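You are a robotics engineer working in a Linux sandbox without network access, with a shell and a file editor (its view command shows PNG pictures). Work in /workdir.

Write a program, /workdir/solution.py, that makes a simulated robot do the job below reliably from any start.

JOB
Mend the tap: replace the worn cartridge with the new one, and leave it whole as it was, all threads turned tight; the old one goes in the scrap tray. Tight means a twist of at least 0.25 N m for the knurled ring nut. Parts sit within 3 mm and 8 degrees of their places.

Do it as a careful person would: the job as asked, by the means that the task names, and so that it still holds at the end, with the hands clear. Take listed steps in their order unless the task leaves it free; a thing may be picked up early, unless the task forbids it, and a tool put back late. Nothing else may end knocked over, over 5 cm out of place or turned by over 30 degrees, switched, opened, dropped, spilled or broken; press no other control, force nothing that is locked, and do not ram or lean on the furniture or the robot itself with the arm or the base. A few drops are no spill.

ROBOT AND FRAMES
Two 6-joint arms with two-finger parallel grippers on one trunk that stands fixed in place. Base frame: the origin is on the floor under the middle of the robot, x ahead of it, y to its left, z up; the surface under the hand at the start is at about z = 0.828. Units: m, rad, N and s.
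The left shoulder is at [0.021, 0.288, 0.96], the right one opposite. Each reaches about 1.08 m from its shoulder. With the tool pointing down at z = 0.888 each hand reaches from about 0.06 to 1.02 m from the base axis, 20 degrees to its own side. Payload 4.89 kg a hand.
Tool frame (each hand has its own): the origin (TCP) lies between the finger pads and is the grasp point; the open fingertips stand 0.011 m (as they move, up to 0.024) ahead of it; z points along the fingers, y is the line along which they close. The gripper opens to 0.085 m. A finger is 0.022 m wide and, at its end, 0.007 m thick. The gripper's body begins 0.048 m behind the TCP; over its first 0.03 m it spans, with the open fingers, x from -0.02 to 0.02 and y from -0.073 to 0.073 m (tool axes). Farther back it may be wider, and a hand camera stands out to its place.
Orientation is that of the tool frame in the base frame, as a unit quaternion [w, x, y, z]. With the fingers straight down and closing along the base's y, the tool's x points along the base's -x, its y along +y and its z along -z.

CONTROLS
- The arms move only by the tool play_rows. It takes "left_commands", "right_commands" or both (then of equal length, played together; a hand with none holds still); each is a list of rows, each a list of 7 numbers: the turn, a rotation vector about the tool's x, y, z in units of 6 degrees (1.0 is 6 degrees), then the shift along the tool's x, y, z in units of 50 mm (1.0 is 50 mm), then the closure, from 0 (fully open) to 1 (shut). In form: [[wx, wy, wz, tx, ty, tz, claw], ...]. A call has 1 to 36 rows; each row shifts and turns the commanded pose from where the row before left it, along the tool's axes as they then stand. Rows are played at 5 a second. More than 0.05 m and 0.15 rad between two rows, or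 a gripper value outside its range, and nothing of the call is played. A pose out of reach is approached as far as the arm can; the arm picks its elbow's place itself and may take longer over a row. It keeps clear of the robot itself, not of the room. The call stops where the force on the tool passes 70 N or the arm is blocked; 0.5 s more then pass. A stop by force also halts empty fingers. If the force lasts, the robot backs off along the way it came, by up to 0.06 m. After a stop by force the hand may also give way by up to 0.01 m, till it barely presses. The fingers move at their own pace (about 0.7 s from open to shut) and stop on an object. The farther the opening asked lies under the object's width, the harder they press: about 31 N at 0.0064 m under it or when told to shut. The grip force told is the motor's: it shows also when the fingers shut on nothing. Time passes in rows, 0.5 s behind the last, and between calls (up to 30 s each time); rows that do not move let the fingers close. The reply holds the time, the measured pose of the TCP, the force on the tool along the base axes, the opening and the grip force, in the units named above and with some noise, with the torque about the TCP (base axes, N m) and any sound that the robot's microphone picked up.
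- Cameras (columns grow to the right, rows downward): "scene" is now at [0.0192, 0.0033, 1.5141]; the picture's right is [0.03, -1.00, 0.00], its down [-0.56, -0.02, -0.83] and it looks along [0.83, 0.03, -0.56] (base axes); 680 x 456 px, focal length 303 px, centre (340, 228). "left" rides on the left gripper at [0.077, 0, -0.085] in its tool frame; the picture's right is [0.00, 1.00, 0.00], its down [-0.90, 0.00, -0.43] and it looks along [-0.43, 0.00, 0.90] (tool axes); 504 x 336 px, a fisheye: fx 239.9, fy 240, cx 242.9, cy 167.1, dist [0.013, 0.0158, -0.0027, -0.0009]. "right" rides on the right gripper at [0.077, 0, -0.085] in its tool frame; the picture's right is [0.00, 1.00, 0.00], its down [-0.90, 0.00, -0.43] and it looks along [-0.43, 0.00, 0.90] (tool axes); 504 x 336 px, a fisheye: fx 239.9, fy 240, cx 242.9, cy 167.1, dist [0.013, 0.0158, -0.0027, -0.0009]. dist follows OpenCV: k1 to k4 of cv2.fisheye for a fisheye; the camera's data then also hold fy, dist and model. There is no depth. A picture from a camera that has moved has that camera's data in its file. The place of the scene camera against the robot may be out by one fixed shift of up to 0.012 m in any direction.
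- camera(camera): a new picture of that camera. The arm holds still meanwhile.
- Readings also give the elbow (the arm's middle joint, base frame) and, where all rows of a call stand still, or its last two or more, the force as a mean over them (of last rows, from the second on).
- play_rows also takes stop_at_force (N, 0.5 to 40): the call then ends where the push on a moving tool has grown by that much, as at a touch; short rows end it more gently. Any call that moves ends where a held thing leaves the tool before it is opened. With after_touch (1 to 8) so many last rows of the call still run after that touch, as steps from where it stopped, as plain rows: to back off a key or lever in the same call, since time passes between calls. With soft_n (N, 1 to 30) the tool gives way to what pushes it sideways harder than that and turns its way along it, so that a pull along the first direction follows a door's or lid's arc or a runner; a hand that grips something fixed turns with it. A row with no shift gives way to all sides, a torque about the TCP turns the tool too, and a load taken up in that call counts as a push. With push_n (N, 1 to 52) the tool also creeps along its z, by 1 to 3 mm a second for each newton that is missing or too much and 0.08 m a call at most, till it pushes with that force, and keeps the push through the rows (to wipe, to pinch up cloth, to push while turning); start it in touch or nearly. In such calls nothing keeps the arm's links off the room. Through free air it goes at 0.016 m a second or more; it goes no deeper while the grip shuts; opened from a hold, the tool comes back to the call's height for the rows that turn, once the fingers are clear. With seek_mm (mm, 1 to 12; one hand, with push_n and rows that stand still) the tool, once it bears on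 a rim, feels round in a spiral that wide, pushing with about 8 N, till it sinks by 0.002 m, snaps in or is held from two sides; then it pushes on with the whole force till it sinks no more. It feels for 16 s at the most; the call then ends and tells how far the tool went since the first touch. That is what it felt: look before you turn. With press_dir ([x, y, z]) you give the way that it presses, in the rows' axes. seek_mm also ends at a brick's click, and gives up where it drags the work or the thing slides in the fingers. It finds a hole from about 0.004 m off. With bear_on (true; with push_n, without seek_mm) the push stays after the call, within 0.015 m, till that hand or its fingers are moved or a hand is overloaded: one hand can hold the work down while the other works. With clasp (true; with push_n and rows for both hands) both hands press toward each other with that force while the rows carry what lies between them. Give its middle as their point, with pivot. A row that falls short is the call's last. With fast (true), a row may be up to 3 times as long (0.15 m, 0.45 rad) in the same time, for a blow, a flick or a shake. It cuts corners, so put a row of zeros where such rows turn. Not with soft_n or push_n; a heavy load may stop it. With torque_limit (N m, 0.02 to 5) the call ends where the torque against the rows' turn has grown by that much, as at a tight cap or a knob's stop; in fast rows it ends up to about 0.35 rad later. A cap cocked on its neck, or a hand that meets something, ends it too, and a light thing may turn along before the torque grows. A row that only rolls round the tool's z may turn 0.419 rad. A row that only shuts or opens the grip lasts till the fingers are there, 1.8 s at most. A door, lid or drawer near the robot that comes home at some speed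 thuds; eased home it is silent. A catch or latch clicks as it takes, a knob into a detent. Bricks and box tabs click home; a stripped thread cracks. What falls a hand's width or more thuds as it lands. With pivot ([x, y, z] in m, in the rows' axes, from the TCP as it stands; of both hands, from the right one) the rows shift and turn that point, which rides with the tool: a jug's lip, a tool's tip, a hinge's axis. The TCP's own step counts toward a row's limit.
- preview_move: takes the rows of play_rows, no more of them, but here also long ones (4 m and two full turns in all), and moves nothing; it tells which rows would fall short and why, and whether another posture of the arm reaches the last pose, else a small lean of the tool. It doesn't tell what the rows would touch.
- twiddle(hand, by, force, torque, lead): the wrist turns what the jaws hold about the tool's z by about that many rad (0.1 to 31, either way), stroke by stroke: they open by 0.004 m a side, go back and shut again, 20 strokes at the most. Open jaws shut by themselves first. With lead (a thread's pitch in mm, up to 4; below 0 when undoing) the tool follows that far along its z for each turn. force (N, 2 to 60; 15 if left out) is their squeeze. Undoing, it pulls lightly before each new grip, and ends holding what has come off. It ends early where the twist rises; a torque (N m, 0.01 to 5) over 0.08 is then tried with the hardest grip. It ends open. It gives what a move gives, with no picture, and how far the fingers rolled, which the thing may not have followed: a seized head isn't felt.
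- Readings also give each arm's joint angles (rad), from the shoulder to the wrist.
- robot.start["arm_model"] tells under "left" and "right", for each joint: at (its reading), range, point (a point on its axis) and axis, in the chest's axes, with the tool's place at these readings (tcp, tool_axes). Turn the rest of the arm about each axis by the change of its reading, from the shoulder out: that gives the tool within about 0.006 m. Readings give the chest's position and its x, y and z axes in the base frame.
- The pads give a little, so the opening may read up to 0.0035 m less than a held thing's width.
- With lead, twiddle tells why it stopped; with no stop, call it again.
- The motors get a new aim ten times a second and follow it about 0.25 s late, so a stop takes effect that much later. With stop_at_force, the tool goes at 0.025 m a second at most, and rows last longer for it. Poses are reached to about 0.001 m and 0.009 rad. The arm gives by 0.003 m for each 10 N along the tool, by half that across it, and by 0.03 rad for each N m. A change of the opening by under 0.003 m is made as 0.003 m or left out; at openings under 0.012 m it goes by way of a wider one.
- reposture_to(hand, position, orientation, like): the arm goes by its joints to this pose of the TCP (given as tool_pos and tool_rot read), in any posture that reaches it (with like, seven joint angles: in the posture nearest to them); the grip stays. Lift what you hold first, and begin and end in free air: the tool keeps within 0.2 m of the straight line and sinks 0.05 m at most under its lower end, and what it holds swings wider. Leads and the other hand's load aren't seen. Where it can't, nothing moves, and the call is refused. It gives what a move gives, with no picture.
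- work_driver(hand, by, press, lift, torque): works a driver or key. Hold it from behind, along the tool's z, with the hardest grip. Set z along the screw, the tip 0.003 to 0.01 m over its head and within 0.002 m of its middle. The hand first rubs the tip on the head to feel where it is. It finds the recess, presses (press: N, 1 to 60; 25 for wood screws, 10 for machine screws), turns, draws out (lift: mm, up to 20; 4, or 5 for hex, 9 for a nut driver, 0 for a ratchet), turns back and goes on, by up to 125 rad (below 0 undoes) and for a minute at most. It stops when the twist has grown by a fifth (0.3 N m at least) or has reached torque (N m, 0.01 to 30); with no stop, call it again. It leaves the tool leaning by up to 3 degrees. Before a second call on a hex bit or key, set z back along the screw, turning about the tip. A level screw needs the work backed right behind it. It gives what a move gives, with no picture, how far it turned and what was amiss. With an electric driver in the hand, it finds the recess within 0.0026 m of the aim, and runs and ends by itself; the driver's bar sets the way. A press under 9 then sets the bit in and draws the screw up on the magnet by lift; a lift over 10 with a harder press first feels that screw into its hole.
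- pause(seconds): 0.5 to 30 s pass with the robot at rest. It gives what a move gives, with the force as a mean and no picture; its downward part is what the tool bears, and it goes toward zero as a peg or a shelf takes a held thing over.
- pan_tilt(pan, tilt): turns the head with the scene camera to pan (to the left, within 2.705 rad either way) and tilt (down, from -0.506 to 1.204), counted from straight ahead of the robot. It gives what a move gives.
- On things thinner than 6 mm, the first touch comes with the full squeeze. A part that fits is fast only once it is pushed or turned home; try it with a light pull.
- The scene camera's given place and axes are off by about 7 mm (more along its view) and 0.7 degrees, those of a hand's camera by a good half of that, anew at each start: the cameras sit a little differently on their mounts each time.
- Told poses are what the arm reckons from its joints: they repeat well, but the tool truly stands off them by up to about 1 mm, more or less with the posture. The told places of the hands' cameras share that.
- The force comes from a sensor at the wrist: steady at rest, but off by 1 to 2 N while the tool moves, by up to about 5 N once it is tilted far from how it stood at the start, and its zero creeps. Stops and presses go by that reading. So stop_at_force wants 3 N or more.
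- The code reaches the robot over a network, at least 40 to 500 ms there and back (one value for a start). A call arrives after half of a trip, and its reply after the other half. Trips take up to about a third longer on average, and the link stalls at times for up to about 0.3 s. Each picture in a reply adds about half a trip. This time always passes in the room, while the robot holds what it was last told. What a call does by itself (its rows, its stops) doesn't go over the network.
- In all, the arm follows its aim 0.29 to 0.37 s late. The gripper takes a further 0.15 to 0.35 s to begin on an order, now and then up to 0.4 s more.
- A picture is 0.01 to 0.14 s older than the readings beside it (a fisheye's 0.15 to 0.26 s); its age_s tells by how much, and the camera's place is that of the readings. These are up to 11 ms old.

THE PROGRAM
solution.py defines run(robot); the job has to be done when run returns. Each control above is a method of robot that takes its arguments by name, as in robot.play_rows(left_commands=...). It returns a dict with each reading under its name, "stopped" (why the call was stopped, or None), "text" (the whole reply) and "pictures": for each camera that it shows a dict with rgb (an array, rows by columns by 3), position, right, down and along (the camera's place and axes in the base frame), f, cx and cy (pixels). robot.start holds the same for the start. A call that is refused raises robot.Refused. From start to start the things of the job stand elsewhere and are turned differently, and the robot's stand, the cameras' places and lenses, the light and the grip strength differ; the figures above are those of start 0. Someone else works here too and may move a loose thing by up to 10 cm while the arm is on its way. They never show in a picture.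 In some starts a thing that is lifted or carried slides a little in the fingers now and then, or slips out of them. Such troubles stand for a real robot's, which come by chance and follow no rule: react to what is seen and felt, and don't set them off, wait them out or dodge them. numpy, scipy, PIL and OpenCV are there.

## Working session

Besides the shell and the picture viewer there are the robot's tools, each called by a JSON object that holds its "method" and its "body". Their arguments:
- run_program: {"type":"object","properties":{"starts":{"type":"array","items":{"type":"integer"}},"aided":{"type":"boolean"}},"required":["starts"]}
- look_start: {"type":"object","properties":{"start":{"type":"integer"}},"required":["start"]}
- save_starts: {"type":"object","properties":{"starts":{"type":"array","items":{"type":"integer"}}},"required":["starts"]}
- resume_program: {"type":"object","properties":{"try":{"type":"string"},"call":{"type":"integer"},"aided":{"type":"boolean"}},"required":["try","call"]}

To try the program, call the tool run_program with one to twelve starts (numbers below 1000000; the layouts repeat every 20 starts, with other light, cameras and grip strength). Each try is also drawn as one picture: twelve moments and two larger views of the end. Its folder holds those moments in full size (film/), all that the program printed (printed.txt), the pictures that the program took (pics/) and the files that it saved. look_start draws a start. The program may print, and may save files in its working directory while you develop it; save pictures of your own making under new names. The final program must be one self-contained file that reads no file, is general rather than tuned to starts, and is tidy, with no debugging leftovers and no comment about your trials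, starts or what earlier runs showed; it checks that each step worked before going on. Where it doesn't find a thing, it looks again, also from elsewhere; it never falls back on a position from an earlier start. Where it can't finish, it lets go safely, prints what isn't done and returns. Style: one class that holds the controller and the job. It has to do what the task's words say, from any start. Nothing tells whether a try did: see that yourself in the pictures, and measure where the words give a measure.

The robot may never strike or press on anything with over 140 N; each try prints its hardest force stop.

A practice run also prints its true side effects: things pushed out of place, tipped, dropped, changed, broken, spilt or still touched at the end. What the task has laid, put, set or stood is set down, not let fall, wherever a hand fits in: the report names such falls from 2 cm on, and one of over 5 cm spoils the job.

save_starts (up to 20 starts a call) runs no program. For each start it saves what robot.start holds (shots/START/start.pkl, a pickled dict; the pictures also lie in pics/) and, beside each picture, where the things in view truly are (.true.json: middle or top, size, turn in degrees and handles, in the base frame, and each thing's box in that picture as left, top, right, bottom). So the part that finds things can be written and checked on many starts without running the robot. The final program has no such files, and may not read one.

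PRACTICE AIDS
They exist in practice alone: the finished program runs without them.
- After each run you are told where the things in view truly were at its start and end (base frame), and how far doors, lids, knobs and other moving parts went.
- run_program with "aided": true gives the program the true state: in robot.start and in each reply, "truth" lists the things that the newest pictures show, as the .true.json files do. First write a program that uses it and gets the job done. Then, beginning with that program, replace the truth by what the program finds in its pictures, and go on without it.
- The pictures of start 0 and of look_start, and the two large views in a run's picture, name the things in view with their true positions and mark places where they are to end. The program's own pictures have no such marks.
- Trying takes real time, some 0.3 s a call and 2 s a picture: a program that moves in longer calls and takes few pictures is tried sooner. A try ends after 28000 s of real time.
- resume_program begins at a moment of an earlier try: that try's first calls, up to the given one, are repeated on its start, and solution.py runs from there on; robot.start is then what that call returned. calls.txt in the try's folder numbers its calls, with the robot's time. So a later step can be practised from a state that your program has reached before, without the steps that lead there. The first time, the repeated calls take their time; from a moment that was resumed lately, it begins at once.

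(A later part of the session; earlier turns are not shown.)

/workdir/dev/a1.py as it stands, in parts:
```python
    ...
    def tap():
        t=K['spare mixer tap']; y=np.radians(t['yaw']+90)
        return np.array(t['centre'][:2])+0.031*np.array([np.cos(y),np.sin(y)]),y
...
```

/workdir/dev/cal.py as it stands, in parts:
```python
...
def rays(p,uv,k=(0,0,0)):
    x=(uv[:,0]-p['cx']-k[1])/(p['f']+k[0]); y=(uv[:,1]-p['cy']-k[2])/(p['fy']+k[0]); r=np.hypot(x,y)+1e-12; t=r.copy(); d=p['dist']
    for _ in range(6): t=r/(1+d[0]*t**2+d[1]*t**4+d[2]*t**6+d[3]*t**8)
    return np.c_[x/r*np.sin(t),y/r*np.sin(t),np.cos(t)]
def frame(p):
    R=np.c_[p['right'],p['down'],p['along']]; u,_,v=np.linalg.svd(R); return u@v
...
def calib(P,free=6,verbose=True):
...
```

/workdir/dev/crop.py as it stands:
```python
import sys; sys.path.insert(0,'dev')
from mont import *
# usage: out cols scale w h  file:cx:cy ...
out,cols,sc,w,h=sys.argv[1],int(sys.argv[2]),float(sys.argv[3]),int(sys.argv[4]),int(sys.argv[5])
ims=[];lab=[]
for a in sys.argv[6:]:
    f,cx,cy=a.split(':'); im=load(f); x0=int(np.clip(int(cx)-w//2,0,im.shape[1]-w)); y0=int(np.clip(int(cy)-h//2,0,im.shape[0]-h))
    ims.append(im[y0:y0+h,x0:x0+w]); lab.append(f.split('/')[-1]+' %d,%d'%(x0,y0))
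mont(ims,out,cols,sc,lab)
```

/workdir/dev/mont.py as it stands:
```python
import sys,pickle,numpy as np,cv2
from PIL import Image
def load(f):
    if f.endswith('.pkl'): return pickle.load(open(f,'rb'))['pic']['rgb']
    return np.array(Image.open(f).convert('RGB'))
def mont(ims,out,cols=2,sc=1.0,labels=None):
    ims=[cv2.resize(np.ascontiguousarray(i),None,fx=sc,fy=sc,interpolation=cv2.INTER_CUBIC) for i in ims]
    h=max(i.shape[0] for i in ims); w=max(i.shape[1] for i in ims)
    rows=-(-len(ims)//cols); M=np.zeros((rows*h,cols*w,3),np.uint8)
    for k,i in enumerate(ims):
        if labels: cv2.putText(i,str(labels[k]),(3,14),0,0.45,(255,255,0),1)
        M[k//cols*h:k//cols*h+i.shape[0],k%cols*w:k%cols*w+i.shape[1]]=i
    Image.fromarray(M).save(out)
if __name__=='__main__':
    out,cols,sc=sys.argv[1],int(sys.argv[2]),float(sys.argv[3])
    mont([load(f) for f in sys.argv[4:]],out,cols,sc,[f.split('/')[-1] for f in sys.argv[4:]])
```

View /workdir/view/a.png

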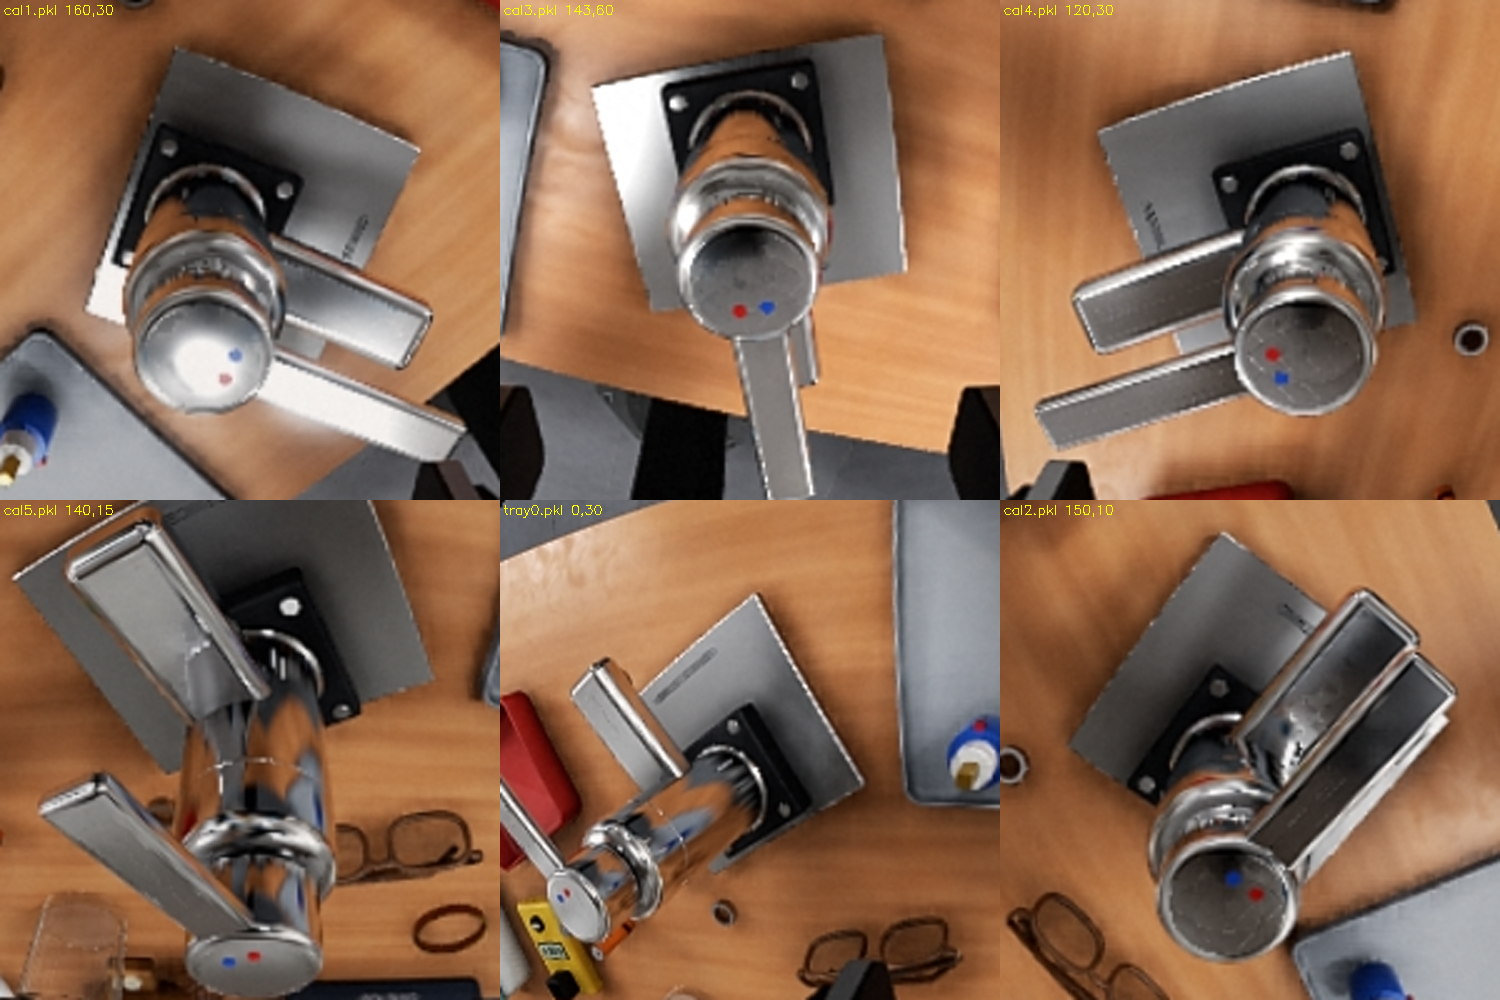

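```bash
cd /workdir && cat > dev/tri.py <<'E'
import sys; sys.path.insert(0,'dev')
from cal import *
np.set_printoptions(precision=1,suppress=True)
run='runs/013_start1'
D={n:pickle.load(open(f'{run}/{n}.pkl','rb')) for n in ['cal%d'%i for i in range(8)]+['tray0']}
x=calib([D['cal%d'%i]['pic'] for i in range(8)])
T={t['name']:t for t in D['cal0']['truth'] if 'centre' in t}
A=np.r_[T['cover dome']['centre'][:2],0]; ty=np.radians(T['spare mixer tap']['yaw']+90)
Rt=Rot.from_rotvec([0,0,ty]).as_matrix()
org={'cal1':(160,30,0,0),'cal3':(143,60,500,0),'cal4':(120,30,1000,0),'cal5':(140,15,0,500),'tray0':(0,30,500,500),'cal2':(150,10,1000,500)}
def tri(name,**obs):
    M=np.zeros((3,3)); b=np.zeros(3); L=[]
    for n,(u,v) in obs.items():
        p=D[n]['pic']; o=org[n]; uv=np.array([[o[0]+(u-o[2]+.5)/2.5-.5,o[1]+(v-o[3]+.5)/2.5-.5]])
        R0=frame(p); R=R0@Rot.from_rotvec(x[3:]*.001).as_matrix(); c=np.array(p['position'])+R0@x[:3]*.001
        d=R@rays(p,uv)[0]; Q=np.eye(3)-np.outer(d,d); M+=Q; b+=Q@c; L.append((Q,c))
    X=np.linalg.solve(M,b); print(name,Rt.T@(X-A)*1000,'res',np.array([np.linalg.norm(Q@(X-c))*1000 for Q,c in L]))
tri('plate back R',cal1=(177,47),cal3=(882,35),cal2=(1070,747))
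tri('plate front R',cal1=(420,150),cal3=(907,270),cal2=(1224,533),cal5=(13,578))
tri('plate back L',cal1=(85,315),cal3=(592,87),cal4=(1351,52),tray0=(866,783),cal5=(433,680))
tri('plate front L',cal4=(1098,131),tray0=(757,593),cal3=(651,310))
tri('screw back R',cal1=(169,147),cal3=(799,81),cal2=(1147,783))
tri('screw front R',cal1=(285,189),cal2=(1219,688))
tri('screw back L',cal3=(678,103),cal4=(1349,151),cal5=(342,711),tray0=(783,810))
tri('screw front L',cal4=(1229,184),cal5=(290,606),tray0=(733,727))
tri('block back R',cal1=(159,123),cal3=(813,59))
tri('block back L',cal3=(660,84),cal4=(1360,128))
tri('blue',cal1=(235,355),cal3=(767,307),cal4=(1282,378),cal5=(229,961),cal2=(1233,878),tray0=(558,906))
tri('red',cal1=(225,378),cal3=(740,311),cal4=(1272,354),cal5=(254,956),cal2=(1256,894),tray0=(567,892))
tri('spout R',cal1=(432,312),cal4=(1096,352),cal5=(68,568),cal2=(1360,590),tray0=(570,693))
tri('spout L',cal1=(402,368),cal4=(1071,293),cal5=(148,524),cal2=(1420,640),tray0=(598,659))
tri('handle R',cal1=(468,428),cal4=(1053,450),cal5=(39,806),cal2=(1415,652))
tri('handle L',cal1=(447,462),cal4=(1035,404),cal5=(100,778),cal2=(1457,690))
E
python dev/tri.py; R=runs/013_start1; python dev/crop.py view/a.png 4 2.5 150 150 $R/s_dome.pkl:243:170 $R/s_nut.pkl:243:170 $R/s_old.pkl:243:170 $R/s_empty.pkl:243:200 $R/dome_up.pkl:243:230 $R/dome_fetch.pkl:243:150 $R/nut_up.pkl:243:210 $R/nut_fetch.pkl:243:150 $R/new1_0.pkl:243:160 $R/new_held1.pkl:243:210 $R/old_up.pkl:243:210 $R/rcal2.pkl:243:200
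```

```text
8 n 390 med 0.30 [ 2.3 -2.8  3.6 -9.2 -4.4  2. ] sd [0.3 0.6 0.9 0.8 0.8 1.3]
plate back R [ 46.5 -78.1 840.5] res [0.7 0.8 1.5]
plate front R [-95.  -79.5 838.7] res [0.5 1.5 1.2 0.1]
plate back L [ 45.9  79.9 839.2] res [2.1 0.8 1.5 1.3 0.8]
plate front L [-96.   78.9 836.7] res [1.  0.4 0.7]
screw back R [ 31.3 -30.6 860.9] res [0.1 0.1 0.2]
screw front R [-30.6 -31.3 860.1] res [0.4 0.4]
screw back L [ 31.1  31.1 861.5] res [0.4 0.6 0.8 0.4]
screw front L [-30.8  30.8 861. ] res [0.2 0.1 0.1]
block back R [ 40.4 -39.5 855.1] res [0. 0.]
block back L [ 40.6  39.6 850.6] res [0.2 0.2]
blue [  -7.1   -4.6 1011.4] res [0.9 0.5 0.8 1.6 1.1 2.7]
red [  -7.8    3.7 1010.3] res [0.6 0.7 0.7 0.3 0.6 0.6]
spout R [-102.7  -15.7  923.1] res [0.5 0.6 1.2 0.7 0.7]
spout L [-103.7   14.9  922. ] res [0.6 0.4 1.2 0.5 1.5]
handle R [ -84.6   -8.3 1014.9] res [0.9 0.7 0.7 0.9]
handle L [ -84.9    6.8 1013.3] res [2.4 1.3 1.  0.8]
```

View /workdir/view/a.png

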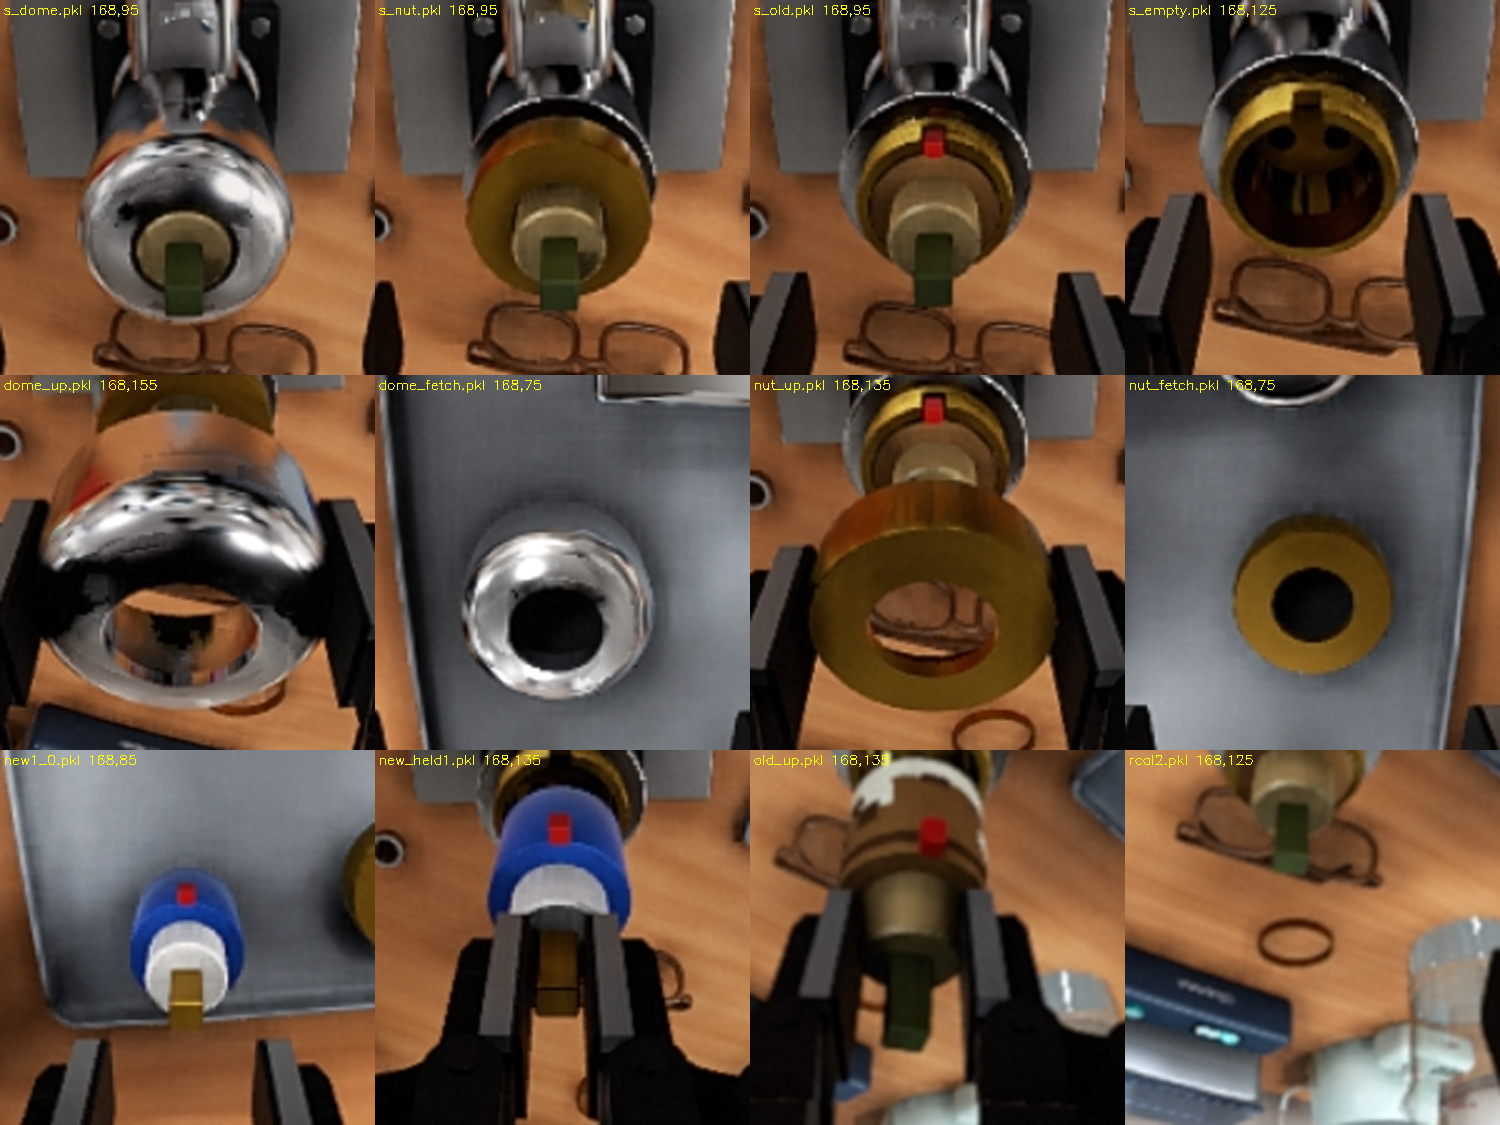

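```bash
mkdir -p /workdir/src && cd /workdir && cat > src/10_geometry.py <<'E'
"""Replace the cartridge of a mixer tap.

Lever, dome and ring nut are taken off and parked, the worn cartridge goes into the scrap tray, the new one is
put in, and the tap is built up again. Things are found by fitting shape models to the edges and colours in the
pictures. Poses are 4 x 4 matrices in the base frame; units are m, rad and N unless mm is said.
"""
from types import SimpleNamespace

import cv2
import numpy as np
from scipy.spatial.transform import Rotation

MM = 0.001
TURN = 2 * np.pi
UP = np.array([0.0, 0.0, 1.0])


# ---------------------------------------------------------------------------------------------- poses

def pose(place=(0, 0, 0), turn=(0, 0, 0)):
    """The pose with this place and this rotation vector."""
    result = np.eye(4)
    result[:3, :3] = Rotation.from_rotvec(turn).as_matrix()
    result[:3, 3] = place
    return result


def upright(place, yaw=0.0):
    return pose(place, yaw * UP)


def shifted(start, by):
    return pose(by) @ start


def carry(by, points):
    return points @ by[:3, :3].T + by[:3, 3]


def inverse(of):
    return np.linalg.inv(of)


def rotation_vector(matrix):
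    return Rotation.from_matrix(matrix[:3, :3]).as_rotvec()


def yaw_of(of):
    """The turn about the vertical, told by the y axis, which stays level when a tool is pitched."""
    return np.arctan2(-of[0, 1], of[1, 1])


def tool_down(place, yaw=0.0, pitch=0.0):
    """A tool pose with the fingers down; a pitch leans their tips away from the hand camera's side."""
    return upright(place, yaw) @ pose(turn=(0, np.pi - pitch, 0))


def wrap(angle, period=TURN):
    return (angle + period / 2) % period - period / 2


def unit(vectors):
    return vectors / (np.linalg.norm(vectors, axis=-1, keepdims=True) + 1e-12)


def distance(a, b):
    """The level distance between two poses."""
    return np.linalg.norm(a[:2, 3] - b[:2, 3])

E
cat > src/20_shapes.py <<'E'

# ---------------------------------------------------------------------------------------------- shapes

def solid(profile, core=(0, 0), at=(0, 0), paint=None, edges=True):
    """A profile of (radius, height) points in mm, swept round a rectangle of half sizes `core` that lies at `at`.

    The profile runs anticlockwise. With no core the solid is a turned part; with one it is a rounded block or a
    tray. Its edge samples hold a point, the edge's direction and the normals of the two faces that meet there.
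    """
    profile, core, centre = np.array(profile) * MM, np.array(core) * MM, np.array([*at, 0]) * MM
    step = TURN / 48
    angles = (np.arange(48) + 0.5) * step
    arc = np.c_[np.cos(angles), np.sin(angles)]
    outline = [np.c_[np.sign(arc) * core, arc]]
    for axis in (0, 1):
        for along in np.arange(MM - core[axis], core[axis], 2 * MM):
            outline += [np.roll([[along, side * core[1 - axis]], [0, side]], axis, 1).reshape(1, 4) for side in (-1, 1)]
    outline = np.vstack(outline)
    foot, out = np.pad(outline[:, :2], ((0, 0), (0, 1))) + centre, np.pad(outline[:, 2:], ((0, 0), (0, 1)))
    round_about = np.cross(UP, out)
    runs = np.roll(profile, -1, 0) - profile
    samples = []
    for k, (radius, height) in enumerate(profile if edges else []):
        before, after = unit(runs[k - 1]), unit(runs[k])
        face = after[1] * out - after[0] * UP
        if radius > 0:
            samples.append(np.stack([foot + radius * out + height * UP, round_about,
                                     before[1] * out - before[0] * UP, face], 1))
        length = np.linalg.norm(runs[k])
        for along in np.arange(MM / 2, length, 1.5 * MM) if radius + runs[k][0] + radius > 0 and after[1] else []:
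            r, z = profile[k] + along * after
            lean = after[1] * round_about * step / 2
            samples.append(np.stack([foot + r * out + z * UP, after[0] * out + after[1] * UP,
                                     face - lean, face + lean], 1)[:48])

    cell = MM / 4
    bottom = profile[:, 1].min() - 2 * cell
    cells = np.round((profile - [0, bottom]) / cell).astype(np.int32)
    section = cv2.fillPoly(np.zeros(cells.max(0)[::-1] + 3, np.uint8), [cells], 1)

    def contains(points):
        beyond = np.maximum(np.abs(points[..., :2] - centre[:2]) - core, 0)
        row = np.clip((points[..., 2] - bottom) / cell + 0.5, 0, len(section) - 1)
        column = np.minimum(np.hypot(beyond[..., 0], beyond[..., 1]) / cell + 0.5, section.shape[1] - 1)
        return section[row.astype(int), column.astype(int)] > 0

    half = core + profile[:, 0].max()
    cloud = centre + np.random.default_rng(0).uniform([*-half, bottom], [*half, profile[:, 1].max()], (600, 3))
    return SimpleNamespace(samples=np.concatenate(samples) if samples else np.zeros((0, 4, 3)), contains=contains,
                           cloud=cloud[contains(cloud)][:60], paint=paint)


def drum(radius, bottom, top, **options):
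    return solid([(0, bottom), (radius, bottom), (radius, top), (0, top)], **options)


def block(x, y, z, corner=0.5, **options):
    """A block over these ranges in mm, with its upright edges rounded."""
    return drum(corner, *z, core=(np.ptp(x) / 2 - corner, np.ptp(y) / 2 - corner), at=(np.mean(x), np.mean(y)),
                **options)


def tray(size, height, corner, wall, paint):
    return [solid([(0, 0), (corner, 0), (corner, height), (corner - wall, height), (corner - wall, 4), (0, 4)],
                  core=np.array(size) / 2 - corner, paint=paint)]


def cartridge(body, neck, stem):
    return [drum(17.5, 0, 38, paint=body), drum(12, 38, 52, paint=neck),
            block((-5, 5), (-5, 5), (52, 72), paint=stem), block((-20.5, -17), (-2.5, 2.5), (28, 35), paint="red")]


# Each shape stands on z = 0 with its axis along z. The spout, the lever's handle and the lug point along -x.
SHAPES = {
    "tap": [block((-95, 45), (-80, 80), (0, 10), paint="grey"),
            block((-40, 40), (-40, 40), (10, 30), corner=4, paint="black"),
            *[drum(4.3, 30, 33, at=(x, y)) for x in (-31, 31) for y in (-31, 31)],
            drum(33, 30, 34), drum(28, 34, 120),
            block((-110, -20), (-16, 16), (78, 96), corner=4)],
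    "socket": [solid([(18.5, 0), (22, 0), (22, 15), (18.5, 15)], paint="brass")],
    "lever": [drum(21, 0, 31), block((-86, -18), (-9, 9), (24, 33), corner=2),
              drum(2, 31, 31.3, at=(-8, -4), paint="blue"), drum(2, 31, 31.3, at=(-8, 4), paint="red")],
    "dome": [solid([(26, 0), (28, 0), (28, 19), (27.3, 23), (25.2, 26.8), (22, 29.5), (18, 31), (13.5, 31),
                    (13.5, 26), (26, 20)])],
    "nut": [solid([(22, 0), (24.5, 0), (24.5, 16), (13, 16), (13, 13), (22, 13)], paint="brass")],
    "new cartridge": cartridge("blue", "grey", "brass"),
    "worn cartridge": cartridge(None, None, "green"),
    "parts tray": tray((200, 260), 13, 10, 4, "grey"),
    "scrap tray": tray((120, 140), 30, 10, 3, "red"),
}

# Hue (degrees), its tolerance and the least saturation of each paint.
HUES = {"red": (356, 12, 0.5), "brass": (46, 10, 0.45), "green": (88, 32, 0.25), "blue": (223, 18, 0.5)}

E
cat > src/30_vision.py <<'E'

# ---------------------------------------------------------------------------------------------- vision

def finger_reach(opening):
    """How far the fingertips stand ahead of the TCP at this opening."""
    return np.interp(opening, [0.0, 0.024, 0.049, 0.056, 0.07, 0.085], [0.0243, 0.024, 0.0215, 0.0205, 0.0168, 0.011])


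def gripper(opening):
    """The room that the fingers and their links take up, as a shape in the tool frame."""
    def contains(points):
        behind = finger_reach(opening) - points[..., 2]
        side = np.abs(points[..., 1]) - opening / 2
        links = np.maximum(behind - 0.03, 0)
        return ((behind > -0.0007) & (np.abs(points[..., 0]) < 0.012 + np.minimum(links, 0.008))
                & (side > -0.0007) & (side < 0.009 + 2 * links))
    return [SimpleNamespace(contains=contains)]


def make_view(picture, mount, blockers=()):
    """A picture with its lens and its pose, corrected by how the camera sits on its mount."""
    told = pose(picture["position"])
    told[:3, :3] = Rotation.from_matrix(np.c_[picture["right"], picture["down"], picture["along"]]).as_matrix()
    rgb = np.asarray(picture["rgb"], np.float32)
    return SimpleNamespace(told=told, pose=told @ mount, image=cv2.GaussianBlur(rgb, (0, 0), 0.7), maps={},
                           focal=np.array([picture["f"], picture.get("fy", picture["f"])]),
                           centre=np.array([picture["cx"], picture["cy"]]), dist=picture.get("dist"),
                           blockers=list(blockers))


def project(view, points):
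    seen = (points - view.pose[:3, 3]) @ view.pose[:3, :3]
    if view.dist is None:
        scale = 1 / np.maximum(seen[..., 2], MM)
    else:
        off_axis = np.hypot(seen[..., 0], seen[..., 1]) + 1e-9
        angle = np.arctan2(off_axis, seen[..., 2])
        scale = angle * np.polyval([*view.dist[3::-1], 1], angle ** 2) / off_axis
    return view.centre + view.focal * seen[..., :2] * scale[..., None]


def read(image, pixels):
    """The image's values at a table of pixel positions; zero outside it."""
    return cv2.remap(image, pixels.astype(np.float32), None, cv2.INTER_LINEAR)


def feature_map(view, kind, blur):
    """Per pixel, how well it matches a paint, or (for "edge") the doubled angle of the edge that runs there."""
    if (kind, blur) not in view.maps:
        if blur:
            result = cv2.GaussianBlur(feature_map(view, kind, 0), (0, 0), blur) * (1 + blur / 3 if kind == "edge" else 1)
        elif kind == "edge":
            gx, gy = (cv2.Sobel(view.image, cv2.CV_32F, *order, scale=1 / 8) for order in ((1, 0), (0, 1)))
            xx, yy, xy = (gx * gx).sum(2), (gy * gy).sum(2), (gx * gy).sum(2)
            result = np.dstack([xx - yy, 2 * xy]) / (xx + yy + 50)[..., None]
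        else:
            hue, saturation, value = cv2.split(cv2.cvtColor(view.image / 255, cv2.COLOR_RGB2HSV))
            if kind == "grey":
                margin = np.minimum((0.33 - saturation) / 0.1, (value - 0.1) / 0.08)
            elif kind == "black":
                margin = (0.25 - value) / 0.1
            else:
                middle, tolerance, least = HUES[kind]
                margin = np.minimum((tolerance - np.abs(wrap(hue - middle, 360))) / 5, (saturation - least) / 0.15)
                margin = np.minimum(margin, (value - 0.08) / 0.05)
            result = np.clip(margin + 0.5, 0, 1)
        view.maps[kind, blur] = result.astype(np.float32)
    return view.maps[kind, blur]


def in_sight(view, points, bodies):
    """Which points lie in the picture with none of the (shape, pose) bodies before them."""
    pixels = project(view, points)
    clear = np.all((pixels > 4) & (pixels < np.array(view.image.shape[1::-1]) - 5), 1)
    way = np.cumsum(np.linspace(1.2 * MM, 6 * MM, 50))[:, None, None]
    trail = points + np.minimum(way, np.linalg.norm(view.pose[:3, 3] - points, axis=1)[:, None] - 0.03) * unit(
        view.pose[:3, 3] - points)
    for shape, where in [*bodies, *view.blockers]:
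        local = carry(inverse(where), trail[:, clear])
        clear[clear] = ~np.any([part.contains(local).any(0) for part in shape], 0)
    return clear


def outline(view, bodies, spacing=3):
    """Points on the visible edges of (shape, pose) bodies, `spacing` pixels apart, and the edges' directions."""
    found = []
    for shape, where in bodies:
        samples = np.concatenate([part.samples for part in shape]) @ where[:3, :3].T
        samples[:, 0] += where[:3, 3]
        facing = np.einsum("nkc,nc->nk", samples[:, 2:], view.pose[:3, 3] - samples[:, 0]) > 0
        crease = np.sum(samples[:, 2] * samples[:, 3], 1) < 0.5
        found.append(samples[(facing[:, 0] != facing[:, 1]) | (crease & facing[:, 0])])
    found = np.concatenate(found)
    found = found[in_sight(view, found[:, 0] + 0.4 * MM * unit(found[:, 2] + found[:, 3]), bodies)]
    _, kept = np.unique(np.floor(project(view, found[:, 0]) / spacing) @ [1, 1000], return_index=True)
    return found[kept, 0], found[kept, 1]


def painted(view, bodies):
    """For each painted solid of the bodies: its paint and points that the view should show in that paint."""
    result = []
    for shape, where in bodies:
        for part in shape:
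            if part.paint:
                others = [([other for other in its if other is not part], at) for its, at in bodies]
                points = carry(where, part.cloud)
                points = points[in_sight(view, points, [body for body in others if body[0]])]
                if len(points) >= 6:
                    result.append((part.paint, points[:20]))
    return result


def edge_normals(view, points, directions):
    along = unit(project(view, points + 1e-4 * directions) - project(view, points))
    return np.stack([-along[..., 1], along[..., 0]], -1)


def match(view, bodies, shifts=np.zeros((1, 3)), blur=0, spacing=3):
    """How well the bodies agree with the picture, from 0 to about 1, at each of these shifts from their poses."""
    points, directions = outline(view, bodies, spacing)
    if len(points) * spacing < 40:
        return np.zeros(len(shifts))
    nx, ny = edge_normals(view, points, directions).T
    field = read(feature_map(view, "edge", blur), project(view, points + shifts[:, None]))
    score = np.mean(field[..., 0] * (nx * nx - ny * ny) + field[..., 1] * 2 * nx * ny, 1)
    paints = [read(feature_map(view, paint, blur / 2), project(view, spots + shifts[:, None])).mean(1)
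              for paint, spots in painted(view, bodies)]
    return score * (0.4 + 0.6 * np.mean(paints, 0)) if paints else score


def edge_offsets(view, pixels, normals, reach):
    """How far along each normal the picture's likeliest edge lies, and a weight that tells how clear it is."""
    steps = np.arange(-reach - 1.5, reach + 1.6, 0.5)
    line = pixels[:, None] + steps[:, None] * normals[:, None]
    profile = sum(read(view.image, line + side * normals[:, None, ::-1] * [1, -1]) for side in (-1, 0, 1)) / 3
    slope = np.linalg.norm(profile[:, 2:] - profile[:, :-2], axis=2)
    low, mid, high, steps = slope[:, :-2], slope[:, 1:-1], slope[:, 2:], steps[2:-2]
    clearness = (mid >= low) * (mid > high) * mid ** 2 / (mid ** 2 + 100)
    best = np.argmax(clearness * np.exp(-(steps / reach) ** 2), 1)
    low, mid, high, clearness = (table[np.arange(len(best)), best] for table in (low, mid, high, clearness))
    return steps[best] + 0.25 * (high - low) / np.maximum(2 * mid - low - high, 1e-6) * (clearness > 0), clearness


def fit(views, groups, mount_freedom=0.0, reaches=(4, 3, 2, 2, 1.5, 1.5)):
    """Move each group's pose, and the camera's mount if that is free, till the edges lie on those in the views.

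    A group has bodies (shape, pose within the group), a pose, and a freedom: the matrix whose columns are the
    shifts and turns (base axes) that the pose may take, each as long as it is uncertain.
    """
    count = 6 * len(groups) + 6
    total = np.zeros(count)
    mount_freedom = np.eye(6) * mount_freedom
    for reach in reaches:
        tables, offsets, weights = [], [], []
        for view in views:
            for k, group in enumerate(groups):
                points, directions = outline(view, placed(group))
                if len(points) == 0:
                    continue
                pixels, normals = project(view, points), edge_normals(view, points, directions)
                slope = np.stack([np.sum((project(view, points + 1e-5 * axis) - pixels) * normals, 1) / 1e-5
                                  for axis in np.eye(3)], 1)
                table = np.zeros((len(points), count))
                table[:, 6 * k:6 * k + 6] = np.c_[slope, np.cross(points - group.pose[:3, 3], slope)] @ group.freedom
                table[:, -6:] = -np.c_[slope @ view.pose[:3, :3],
                                       np.cross(points - view.pose[:3, 3], slope) @ view.pose[:3, :3]] @ mount_freedom
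                offset, weight = edge_offsets(view, pixels, normals, reach)
                tables.append(table), offsets.append(offset), weights.append(weight)
        if not tables:
            return
        table, offset, weight = np.vstack(tables), np.concatenate(offsets), np.concatenate(weights)
        step = np.zeros(count)
        for _ in range(5):
            trust = weight / (1 + ((offset - table @ step) / (0.35 * reach)) ** 2)
            step = np.linalg.solve(table.T @ (table * trust[:, None]) + np.eye(count), table.T @ (trust * offset) - total)
        total += step
        for group, part in zip(groups, step.reshape(-1, 6)):
            change = group.freedom @ part
            group.pose = pose(group.pose[:3, 3] + change[:3], change[3:]) @ shifted(group.pose, -group.pose[:3, 3])
        change = mount_freedom @ step[-6:]
        for view in views:
            view.pose = view.pose @ pose(change[:3], change[3:])


def placed(group):
    return [(shape, group.pose @ within) for shape, within in group.bodies]

E
cat > dev/lib.py <<'E'
import sys,glob,pickle,time,json
sys.path.insert(0,'/workdir/dev')
for _f in sorted(glob.glob('/workdir/src/[123]*.py')): exec(compile(open(_f).read(),_f,'exec'))
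from mont import mont
np.set_printoptions(precision=2,suppress=True,linewidth=200)
def q2pose(p,q):
    T=pose(p); T[:3,:3]=Rotation.from_quat([q[1],q[2],q[3],q[0]]).as_matrix(); return T
def loadv(run,name,mount=None,hand=None):
    d=pickle.load(open(f'{run}/{name}.pkl','rb')); p=d['pic']; r=d['read']
    if hand is None: hand=min(('left','right'),key=lambda h:np.linalg.norm(np.array(r[h+'_tool_pos'])-p['position']))
    T=q2pose(r[hand+'_tool_pos'],r[hand+'_tool_rot']); w=r[hand+'_gripper_width']
    v=make_view(p,np.eye(4) if mount is None else mount,[(gripper(w),T)]); v.rgb=p['rgb']; v.tool=T; v.name=name
    v.truth={t['name']:t for t in d['truth'] or [] if 'tilt' in t}; return v
TN={'tap':'spare mixer tap','lever':'tap lever','dome':'cover dome','nut':'knurled ring nut','new cartridge':'new cartridge','worn cartridge':'worn cartridge','parts tray':'tap parts tray','scrap tray':'scrap tray'}
OFF={'tap':(-.031,.0675),'lever':(-.0325,.0175),'dome':(0,.0155),'nut':(0,.008),'new cartridge':(-.0015,.036),'worn cartridge':(-.0015,.036),'parts tray':(0,.0065),'scrap tray':(0,.015)}
def tpose(truth,n):
    t=truth[TN[n]]; return upright(t['centre'],np.radians(t['yaw']+90))@pose((-OFF[n][0],0,-OFF[n][1]))
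def G(bodies,T,free): return SimpleNamespace(bodies=bodies,pose=T,freedom=np.diag(free) if np.ndim(free)==1 else free)
def B(n,z=0): return (SHAPES[n],pose((0,0,z)))
def draw(v,bodies,sc=2.5,size=None,spacing=3):
    im=cv2.resize(v.rgb,None,fx=sc,fy=sc,interpolation=cv2.INTER_CUBIC); P,_=outline(v,bodies,spacing)
    if len(P)==0: return im if size is None else im[:int(size*sc),:int(size*sc)]
    uv=(project(v,P)+.5)*sc-.5
    for u in uv: cv2.circle(im,(int(u[0]*8),int(u[1]*8)),7,(0,255,0),-1,cv2.LINE_AA,3)
    if size:
        s=int(size*sc); c=(uv.min(0)+uv.max(0))/2; x0=int(np.clip(c[0]-s/2,0,im.shape[1]-s)); y0=int(np.clip(c[1]-s/2,0,im.shape[0]-s)); im=im[y0:y0+s,x0:x0+s]
    return im
RUNS=sorted(glob.glob('/workdir/runs/013_*'))+['/workdir/runs/009_start0']
PLANAR=[.02,.02,.001,0,0,.2]
E
cat > dev/t1.py <<'E'
from lib import *
run=RUNS[0]
m=pose(np.array([2.3,-2.8,3.6])*MM,np.array([-9.2,-4.4,2])*MM)
V=[loadv(run,'cal%d'%i,m) for i in range(8)]
g=G([B('tap'),B('dome',.120),B('lever',.153)],tpose(V[0].truth,'tap'),PLANAR); T0=g.pose.copy()
t=time.time(); fit(V,[g],[.004]*3+[.007]*3); print(time.time()-t)
m=inverse(V[0].told)@V[0].pose; print(m[:3,3]/MM,rotation_vector(m)/MM,(g.pose-T0)[:3,3]/MM,np.degrees(yaw_of(g.pose)-yaw_of(T0)),[match(v,placed(g))[0].round(2) for v in V])
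mont([draw(V[i],placed(g),2.5,200) for i in (1,3,4,5,7,2)],'view/a.png',3)
E
python dev/t1.py
```

```text
2.9442319869995117
[ 1.07 -3.05  2.55] [-9.64 -0.17 -0.85] [-0.52  0.01  0.1 ] 0.49393285170145634 [np.float64(0.62), np.float64(0.4), np.float64(0.55), np.float64(0.63), np.float64(0.55), np.float64(0.37), np.float64(0.48), np.float64(0.54)]
```

View /workdir/view/a.png

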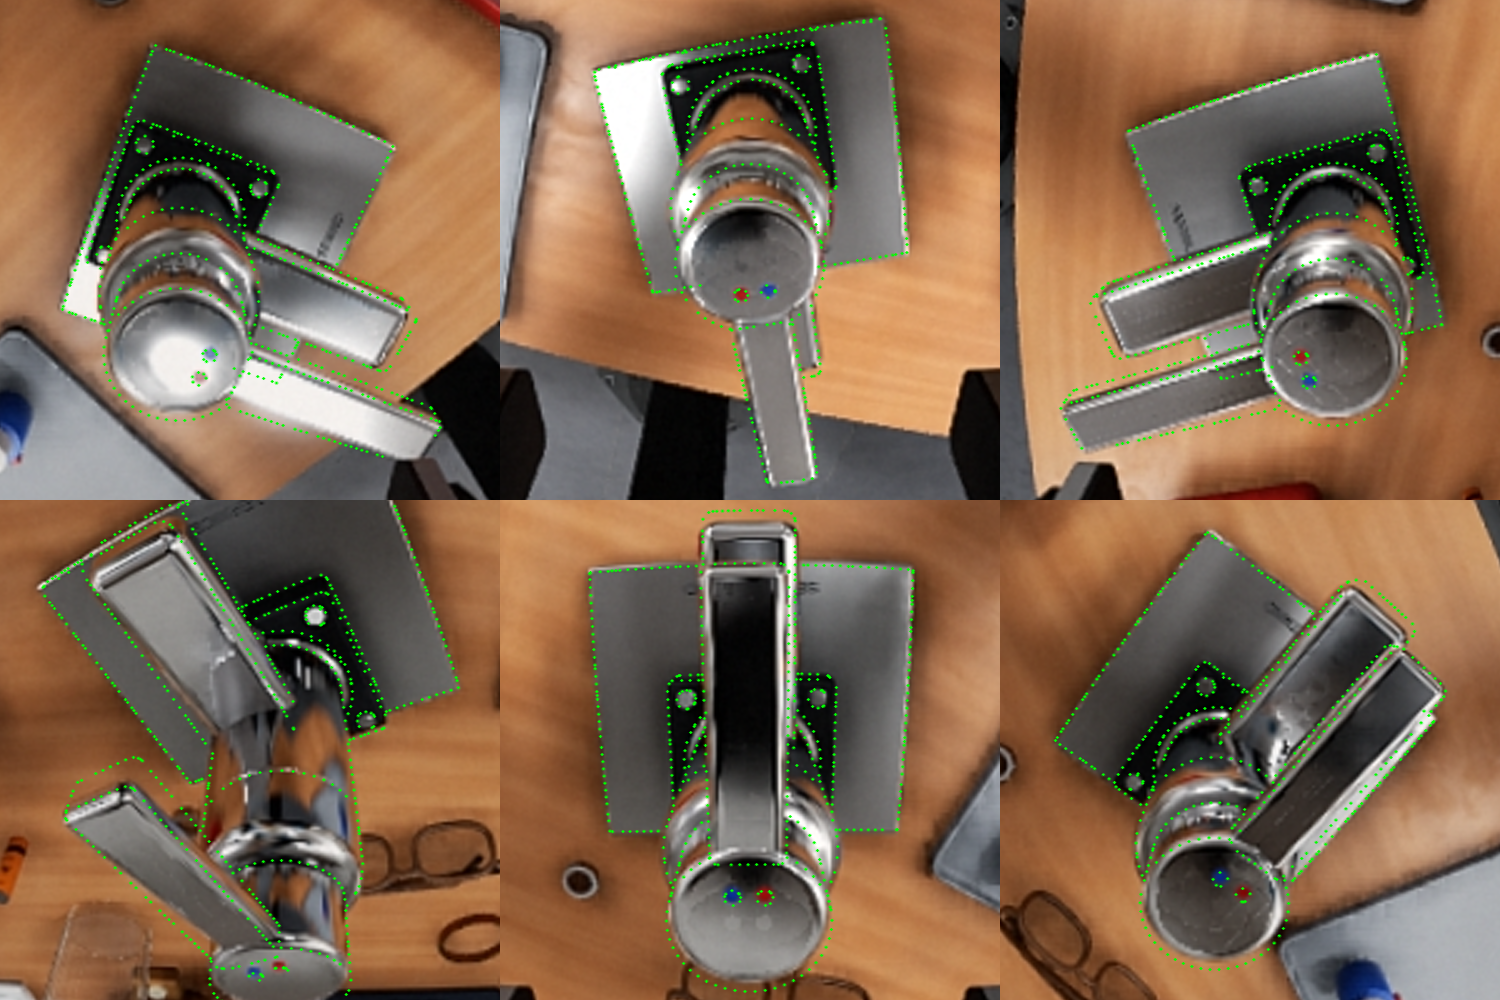

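```bash
cd /workdir && python - <<'E'
import re
s=open('src/20_shapes.py').read()
s=s.replace('def solid(profile, core=(0, 0), at=(0, 0), paint=None, edges=True):','def solid(profile, core=(0, 0), at=(0, 0), slope=0.0, paint=None):')
s=s.replace('''    tray. Its edge samples hold a point, the edge's direction and the normals of the two faces that meet there.''','''    tray. A slope shears it upward along -x. Its edge samples hold a point, the edge's direction and the normals of
    the two faces that meet there.''')
s=s.replace('enumerate(profile if edges else [])','enumerate(profile)')
s=s.replace("if radius + runs[k][0] + radius > 0 and after[1] else []","if 2 * radius + runs[k][0] > 0 and after[1] else []")
s=s.replace('''    cell = MM / 4
''','''    samples = np.concatenate(samples)
    samples[:, :2, 2] -= slope * samples[:, :2, 0]
    samples[:, 2:, 0] += slope * samples[:, 2:, 2]

    cell = MM / 4
''')
s=s.replace("row = np.clip((points[..., 2] - bottom)","row = np.clip((points[..., 2] + slope * points[..., 0] - bottom)")
s=s.replace("samples=np.concatenate(samples) if samples else np.zeros((0, 4, 3)), contains=contains,\n                           cloud=cloud[contains(cloud)][:60], paint=paint)","samples=samples, contains=contains, cloud=cloud[contains(cloud)][:60], paint=paint)")
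s=s.replace('''def drum(radius, bottom, top, **options):
    return solid([(0, bottom), (radius, bottom), (radius, top), (0, top)], **options)
''','''def drum(radius, bottom, top, bevel=0.0, **options):
    rim = [(radius, top - bevel), (radius - 0.3 * bevel, top - 0.3 * bevel), (radius - bevel, top)]
    return solid([(0, bottom), (radius, bottom), *rim[0 if bevel else 2:], (0, top)], **options)
''')
open('src/20_shapes.py','w').write(s)
s=open('src/30_vision.py').read()
s=s.replace('''        local = carry(inverse(where), trail[:, clear])
''','''        local = carry(inverse(where), trail[:, clear]).astype(np.float32)
''')
open('src/30_vision.py','w').write(s)
E
cat > dev/tune.py <<'E'
from lib import *
def sharp(items,part,others):
    tot=0;n=0
    for v,T,extra in items:
        keep=v.blockers; v.blockers=keep+extra+([(others,T)] if others else [])
        P,D=outline(v,[([part],T)]); v.blockers=keep
        if len(P)==0: continue
        o,w=edge_offsets(v,project(v,P),edge_normals(v,P,D),2); tot+=(w*np.exp(-o**2/2/0.6**2)).sum(); n+=len(P)
    return tot/max(n,1)
def tune(items,specs,which=None,steps=(1,.4)):
    for k,(f,x,fixed) in enumerate(specs):
        if which is not None and k not in which: continue
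        others=[g(*y) for j,(g,y,_) in enumerate(specs) if j!=k]
        s0=best=sharp(items,f(*x),others)
        for st in steps:
            for i in range(len(x)):
                if i in fixed: continue
                for sg in (1,-1):
                    moved=False
                    while True:
                        y=list(x); y[i]=round(y[i]+sg*st,2)
                        try: s=sharp(items,f(*y),others)
                        except Exception as e: break
                        if s>best+1e-4: best=s; x[i]=y[i]; moved=True
                        else: break
                    if moved: break
        print(k,x,'%.3f->%.3f'%(s0,best),flush=True)
def build(specs): return [f(*x) for f,x,_ in specs]
E
cat > dev/t2.py <<'E'
from tune import *
tap=[(lambda a,b,w,h:block((a,b),(-w,w),(0,h),paint='grey'),[-95,45,80,10],[]),
 (lambda w,b,h,c:block((-w,w),(-w,w),(b,h),corner=c,paint='black'),[40,10,30,4],[]),
 *[(lambda r,h,d,sx=sx,sy=sy:drum(r,30,h,at=(sx*d,sy*d)),[4.3,33,31],[]) for sx in(-1,1) for sy in (-1,1)],
 (lambda r,h:drum(r,30,h),[33,34],[]),(lambda r,h:drum(r,34,h),[28,120],[]),
 (lambda a,w,b,h,s,bv:block((a,-20),(-w,w),(b-s,h-s),corner=4,slope=s/100,bevel=bv),[-106,16,81,96,0,3],[]),
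 (lambda r,h,bv:drum(r,153,h,bevel=bv),[21,183,2],[]),
 (lambda a,w,b,h,s,bv:block((a,-18),(-w,w),(b-s*.86,h-s*.86),corner=2,slope=s/100,bevel=bv),[-86,9,182,188,15,1.5],[]),
 (lambda r,h,x,y:drum(r,h-.3,h,at=(x,-y),paint='blue'),[2,183.5,-8,4],[]),(lambda r,h,x,y:drum(r,h-.3,h,at=(x,y),paint='red'),[2,183.5,-8,4],[]),
 (lambda a,b,c,d,e:solid([(26,120),(28,120),(28,120+a),(27.3,120+b),(25.2,120+c),(22,120+d),(18,120+e),(13.5,120+e),(13.5,146),(26,140)]),[19,23,26.8,29.5,31],[])]
data=[]
for run in RUNS[:6]:
    V=[loadv(run,'cal%d'%i) for i in range(8)]; data.append((V,G(None,tpose(V[0].truth,'tap'),PLANAR),tpose(V[0].truth,'tap')))
for it in range(3):
    items=[]
    for V,g,T0 in data:
        g.bodies=[(build(tap),np.eye(4))]
        fit(V,[g],[.004]*3+[.007]*3,reaches=(8,6,4,3,2,2,1.5,1.5) if it==0 else (2,1.5,1.5))
        m=inverse(V[0].told)@V[0].pose; print(m[:3,3]/MM,rotation_vector(m)/MM,(g.pose-T0)[:3,3]/MM,'%.1f'%np.degrees(yaw_of(g.pose)-yaw_of(T0)),np.array([match(v,placed(g))[0] for v in V]),flush=True)
        items+=[(v,g.pose,[]) for v in V]
    if it<2: tune(items,tap,steps=(1,.4) if it==0 else (.5,.2))
mont([draw(V[i],placed(g),2.5,200) for i in (1,3,4,5,7,2)],'view/a.png',3)
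E
time python dev/t2.py
```

```text
[ 0.92 -3.04  1.48] [-10.39   0.34  -1.78] [-0.35  0.11  0.4 ] 0.7 [0.66 0.43 0.62 0.68 0.59 0.44 0.47 0.65]
[-0.29 -3.51 -1.16] [-8.38  2.99  6.69] [ 0.06 -1.55 -0.23] -0.0 [0.56 0.41 0.5  0.53 0.54 0.41 0.47 0.55]
[ 0.46 -0.86  0.21] [-13.18   0.64  -1.61] [-0.71 -0.37  0.49] 0.2 [0.67 0.46 0.52 0.59 0.55 0.44 0.45 0.6 ]
[ 2.67 -1.39 -4.05] [ 0.63  2.2  -0.86] [-1.44  0.29 -2.76] 0.1 [0.54 0.43 0.56 0.59 0.5  0.47 0.42 0.63]
[-0.04 -2.19  4.61] [-3.29  7.35  7.85] [-0.07  0.14 -0.59] 0.1 [0.59 0.39 0.59 0.64 0.58 0.5  0.49 0.63]
[ 2.18 -1.81 -6.22] [ 3.53  5.42 11.91] [-0.04 -1.   -1.44] -0.2 [0.55 0.42 0.56 0.66 0.55 0.49 0.49 0.61]
0 [-97.4, 46, 80, 10.6] 0.529->0.599
1 [40, 14, 28.4, 3.6] 0.553->0.593
2 [3.9, 32.2, 31.4] 0.639->0.750
3 [3.9, 31.8, 31.4] 0.642->0.747
4 [4.3, 30, 31.4] 0.652->0.705
5 [3.7, 33.8, 31.4] 0.601->0.731
6 [31.4, 34] 0.200->0.723
7 [28, 127.4] 0.479->0.532
8 [-105, 16, 81.4, 98, 0.4, 3] 0.438->0.457
9 [20, 182, 1.4] 0.350->0.446
10 [-86, 8.6, 187.2, 188.8, 13.4, 1.5] 0.460->0.551
11 [2, 182.9, -8, 4] 0.498->0.528
12 [1.6, 182.5, -8, 4] 0.493->0.529
13 [26.4, 24, 31.8, 29.5, 31] 0.300->0.355
[ 0.93 -3.88  2.29] [-11.82   0.06  -1.21] [-0.45  0.07 -0.27] 0.7 [0.59 0.46 0.56 0.71 0.65 0.52 0.48 0.67]
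[-0.71 -2.92 -0.12] [-6.62  4.61  7.47] [ 0.15 -1.57 -0.99] -0.2 [0.57 0.41 0.54 0.61 0.58 0.48 0.51 0.58]
[-0.05 -0.23  1.28] [-9.99  1.86  0.29] [-0.72 -0.29 -0.53] 0.1 [0.61 0.49 0.57 0.69 0.64 0.54 0.48 0.66]
[ 2.76 -1.18 -5.6 ] [-1.56  2.61 -0.3 ] [-1.46  0.4  -1.36] 0.2 [0.53 0.45 0.58 0.6  0.57 0.5  0.37 0.64]
[-0.24 -2.05  4.47] [-2.4   7.8   8.41] [ 0.05  0.19 -0.35] 0.0 [0.58 0.44 0.63 0.67 0.65 0.55 0.49 0.61]
[ 2.6  -2.93 -7.23] [-0.72  4.29 11.34] [-0.08 -0.93 -1.11] -0.2 [0.56 0.46 0.58 0.68 0.58 0.5  0.48 0.63]
0 [-97.4, 46, 80.2, 10.2] 0.606->0.611
1 [40.2, 14.5, 28.0, 4.0] 0.593->0.600
2 [3.9, 32.9, 31.4] 0.727->0.740
3 [3.9, 33.1, 31.4] 0.687->0.697
4 [4.1, 30.9, 31.2] 0.716->0.753
5 [3.7, 34.0, 31.4] 0.725->0.725
6 [31.4, 34] 0.743->0.743
7 [28, 128.6] 0.507->0.509
8 [-104.7, 16, 84.1, 98.8, 1.0, 3] 0.437->0.454
9 [20.2, 181.8, 1.6] 0.471->0.478
10 [-85.7, 8.6, 187.0, 188.6, 12.5, 1.5] 0.600->0.611
11 [1.8, 182.6, -8.2, 4] 0.623->0.686
12 [1.8, 182.5, -8, 4] 0.640->0.687
13 [25.7, 24, 31.6, 29.5, 31] 0.357->0.360
[ 0.91 -3.64  2.38] [-10.86   0.11  -1.09] [-0.49  0.03 -0.19] 0.7 [0.6  0.47 0.57 0.72 0.66 0.54 0.49 0.67]
[-0.96 -2.51 -0.03] [-5.16  5.36  7.59] [ 0.13 -1.57 -0.93] -0.2 [0.57 0.43 0.54 0.61 0.59 0.48 0.49 0.6 ]
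[-0.04 -0.05  1.16] [-9.49  1.79  0.49] [-0.71 -0.31 -0.38] 0.1 [0.61 0.5  0.59 0.69 0.64 0.53 0.47 0.68]
[ 2.64 -0.77 -5.72] [-0.5   3.13 -0.88] [-1.48  0.37 -0.94] 0.2 [0.54 0.45 0.61 0.6  0.57 0.5  0.37 0.64]
[-0.3  -1.81  4.55] [-1.54  8.08  8.16] [ 0.06  0.18 -0.24] -0.0 [0.61 0.45 0.61 0.68 0.66 0.54 0.5  0.64]
[ 2.59 -3.02 -7.37] [-0.97  4.38 10.95] [-0.09 -0.92 -0.98] -0.2 [0.56 0.47 0.58 0.69 0.59 0.49 0.5  0.65]
real	3m10.084s
user	3m4.327s
sys	0m2.715s
```

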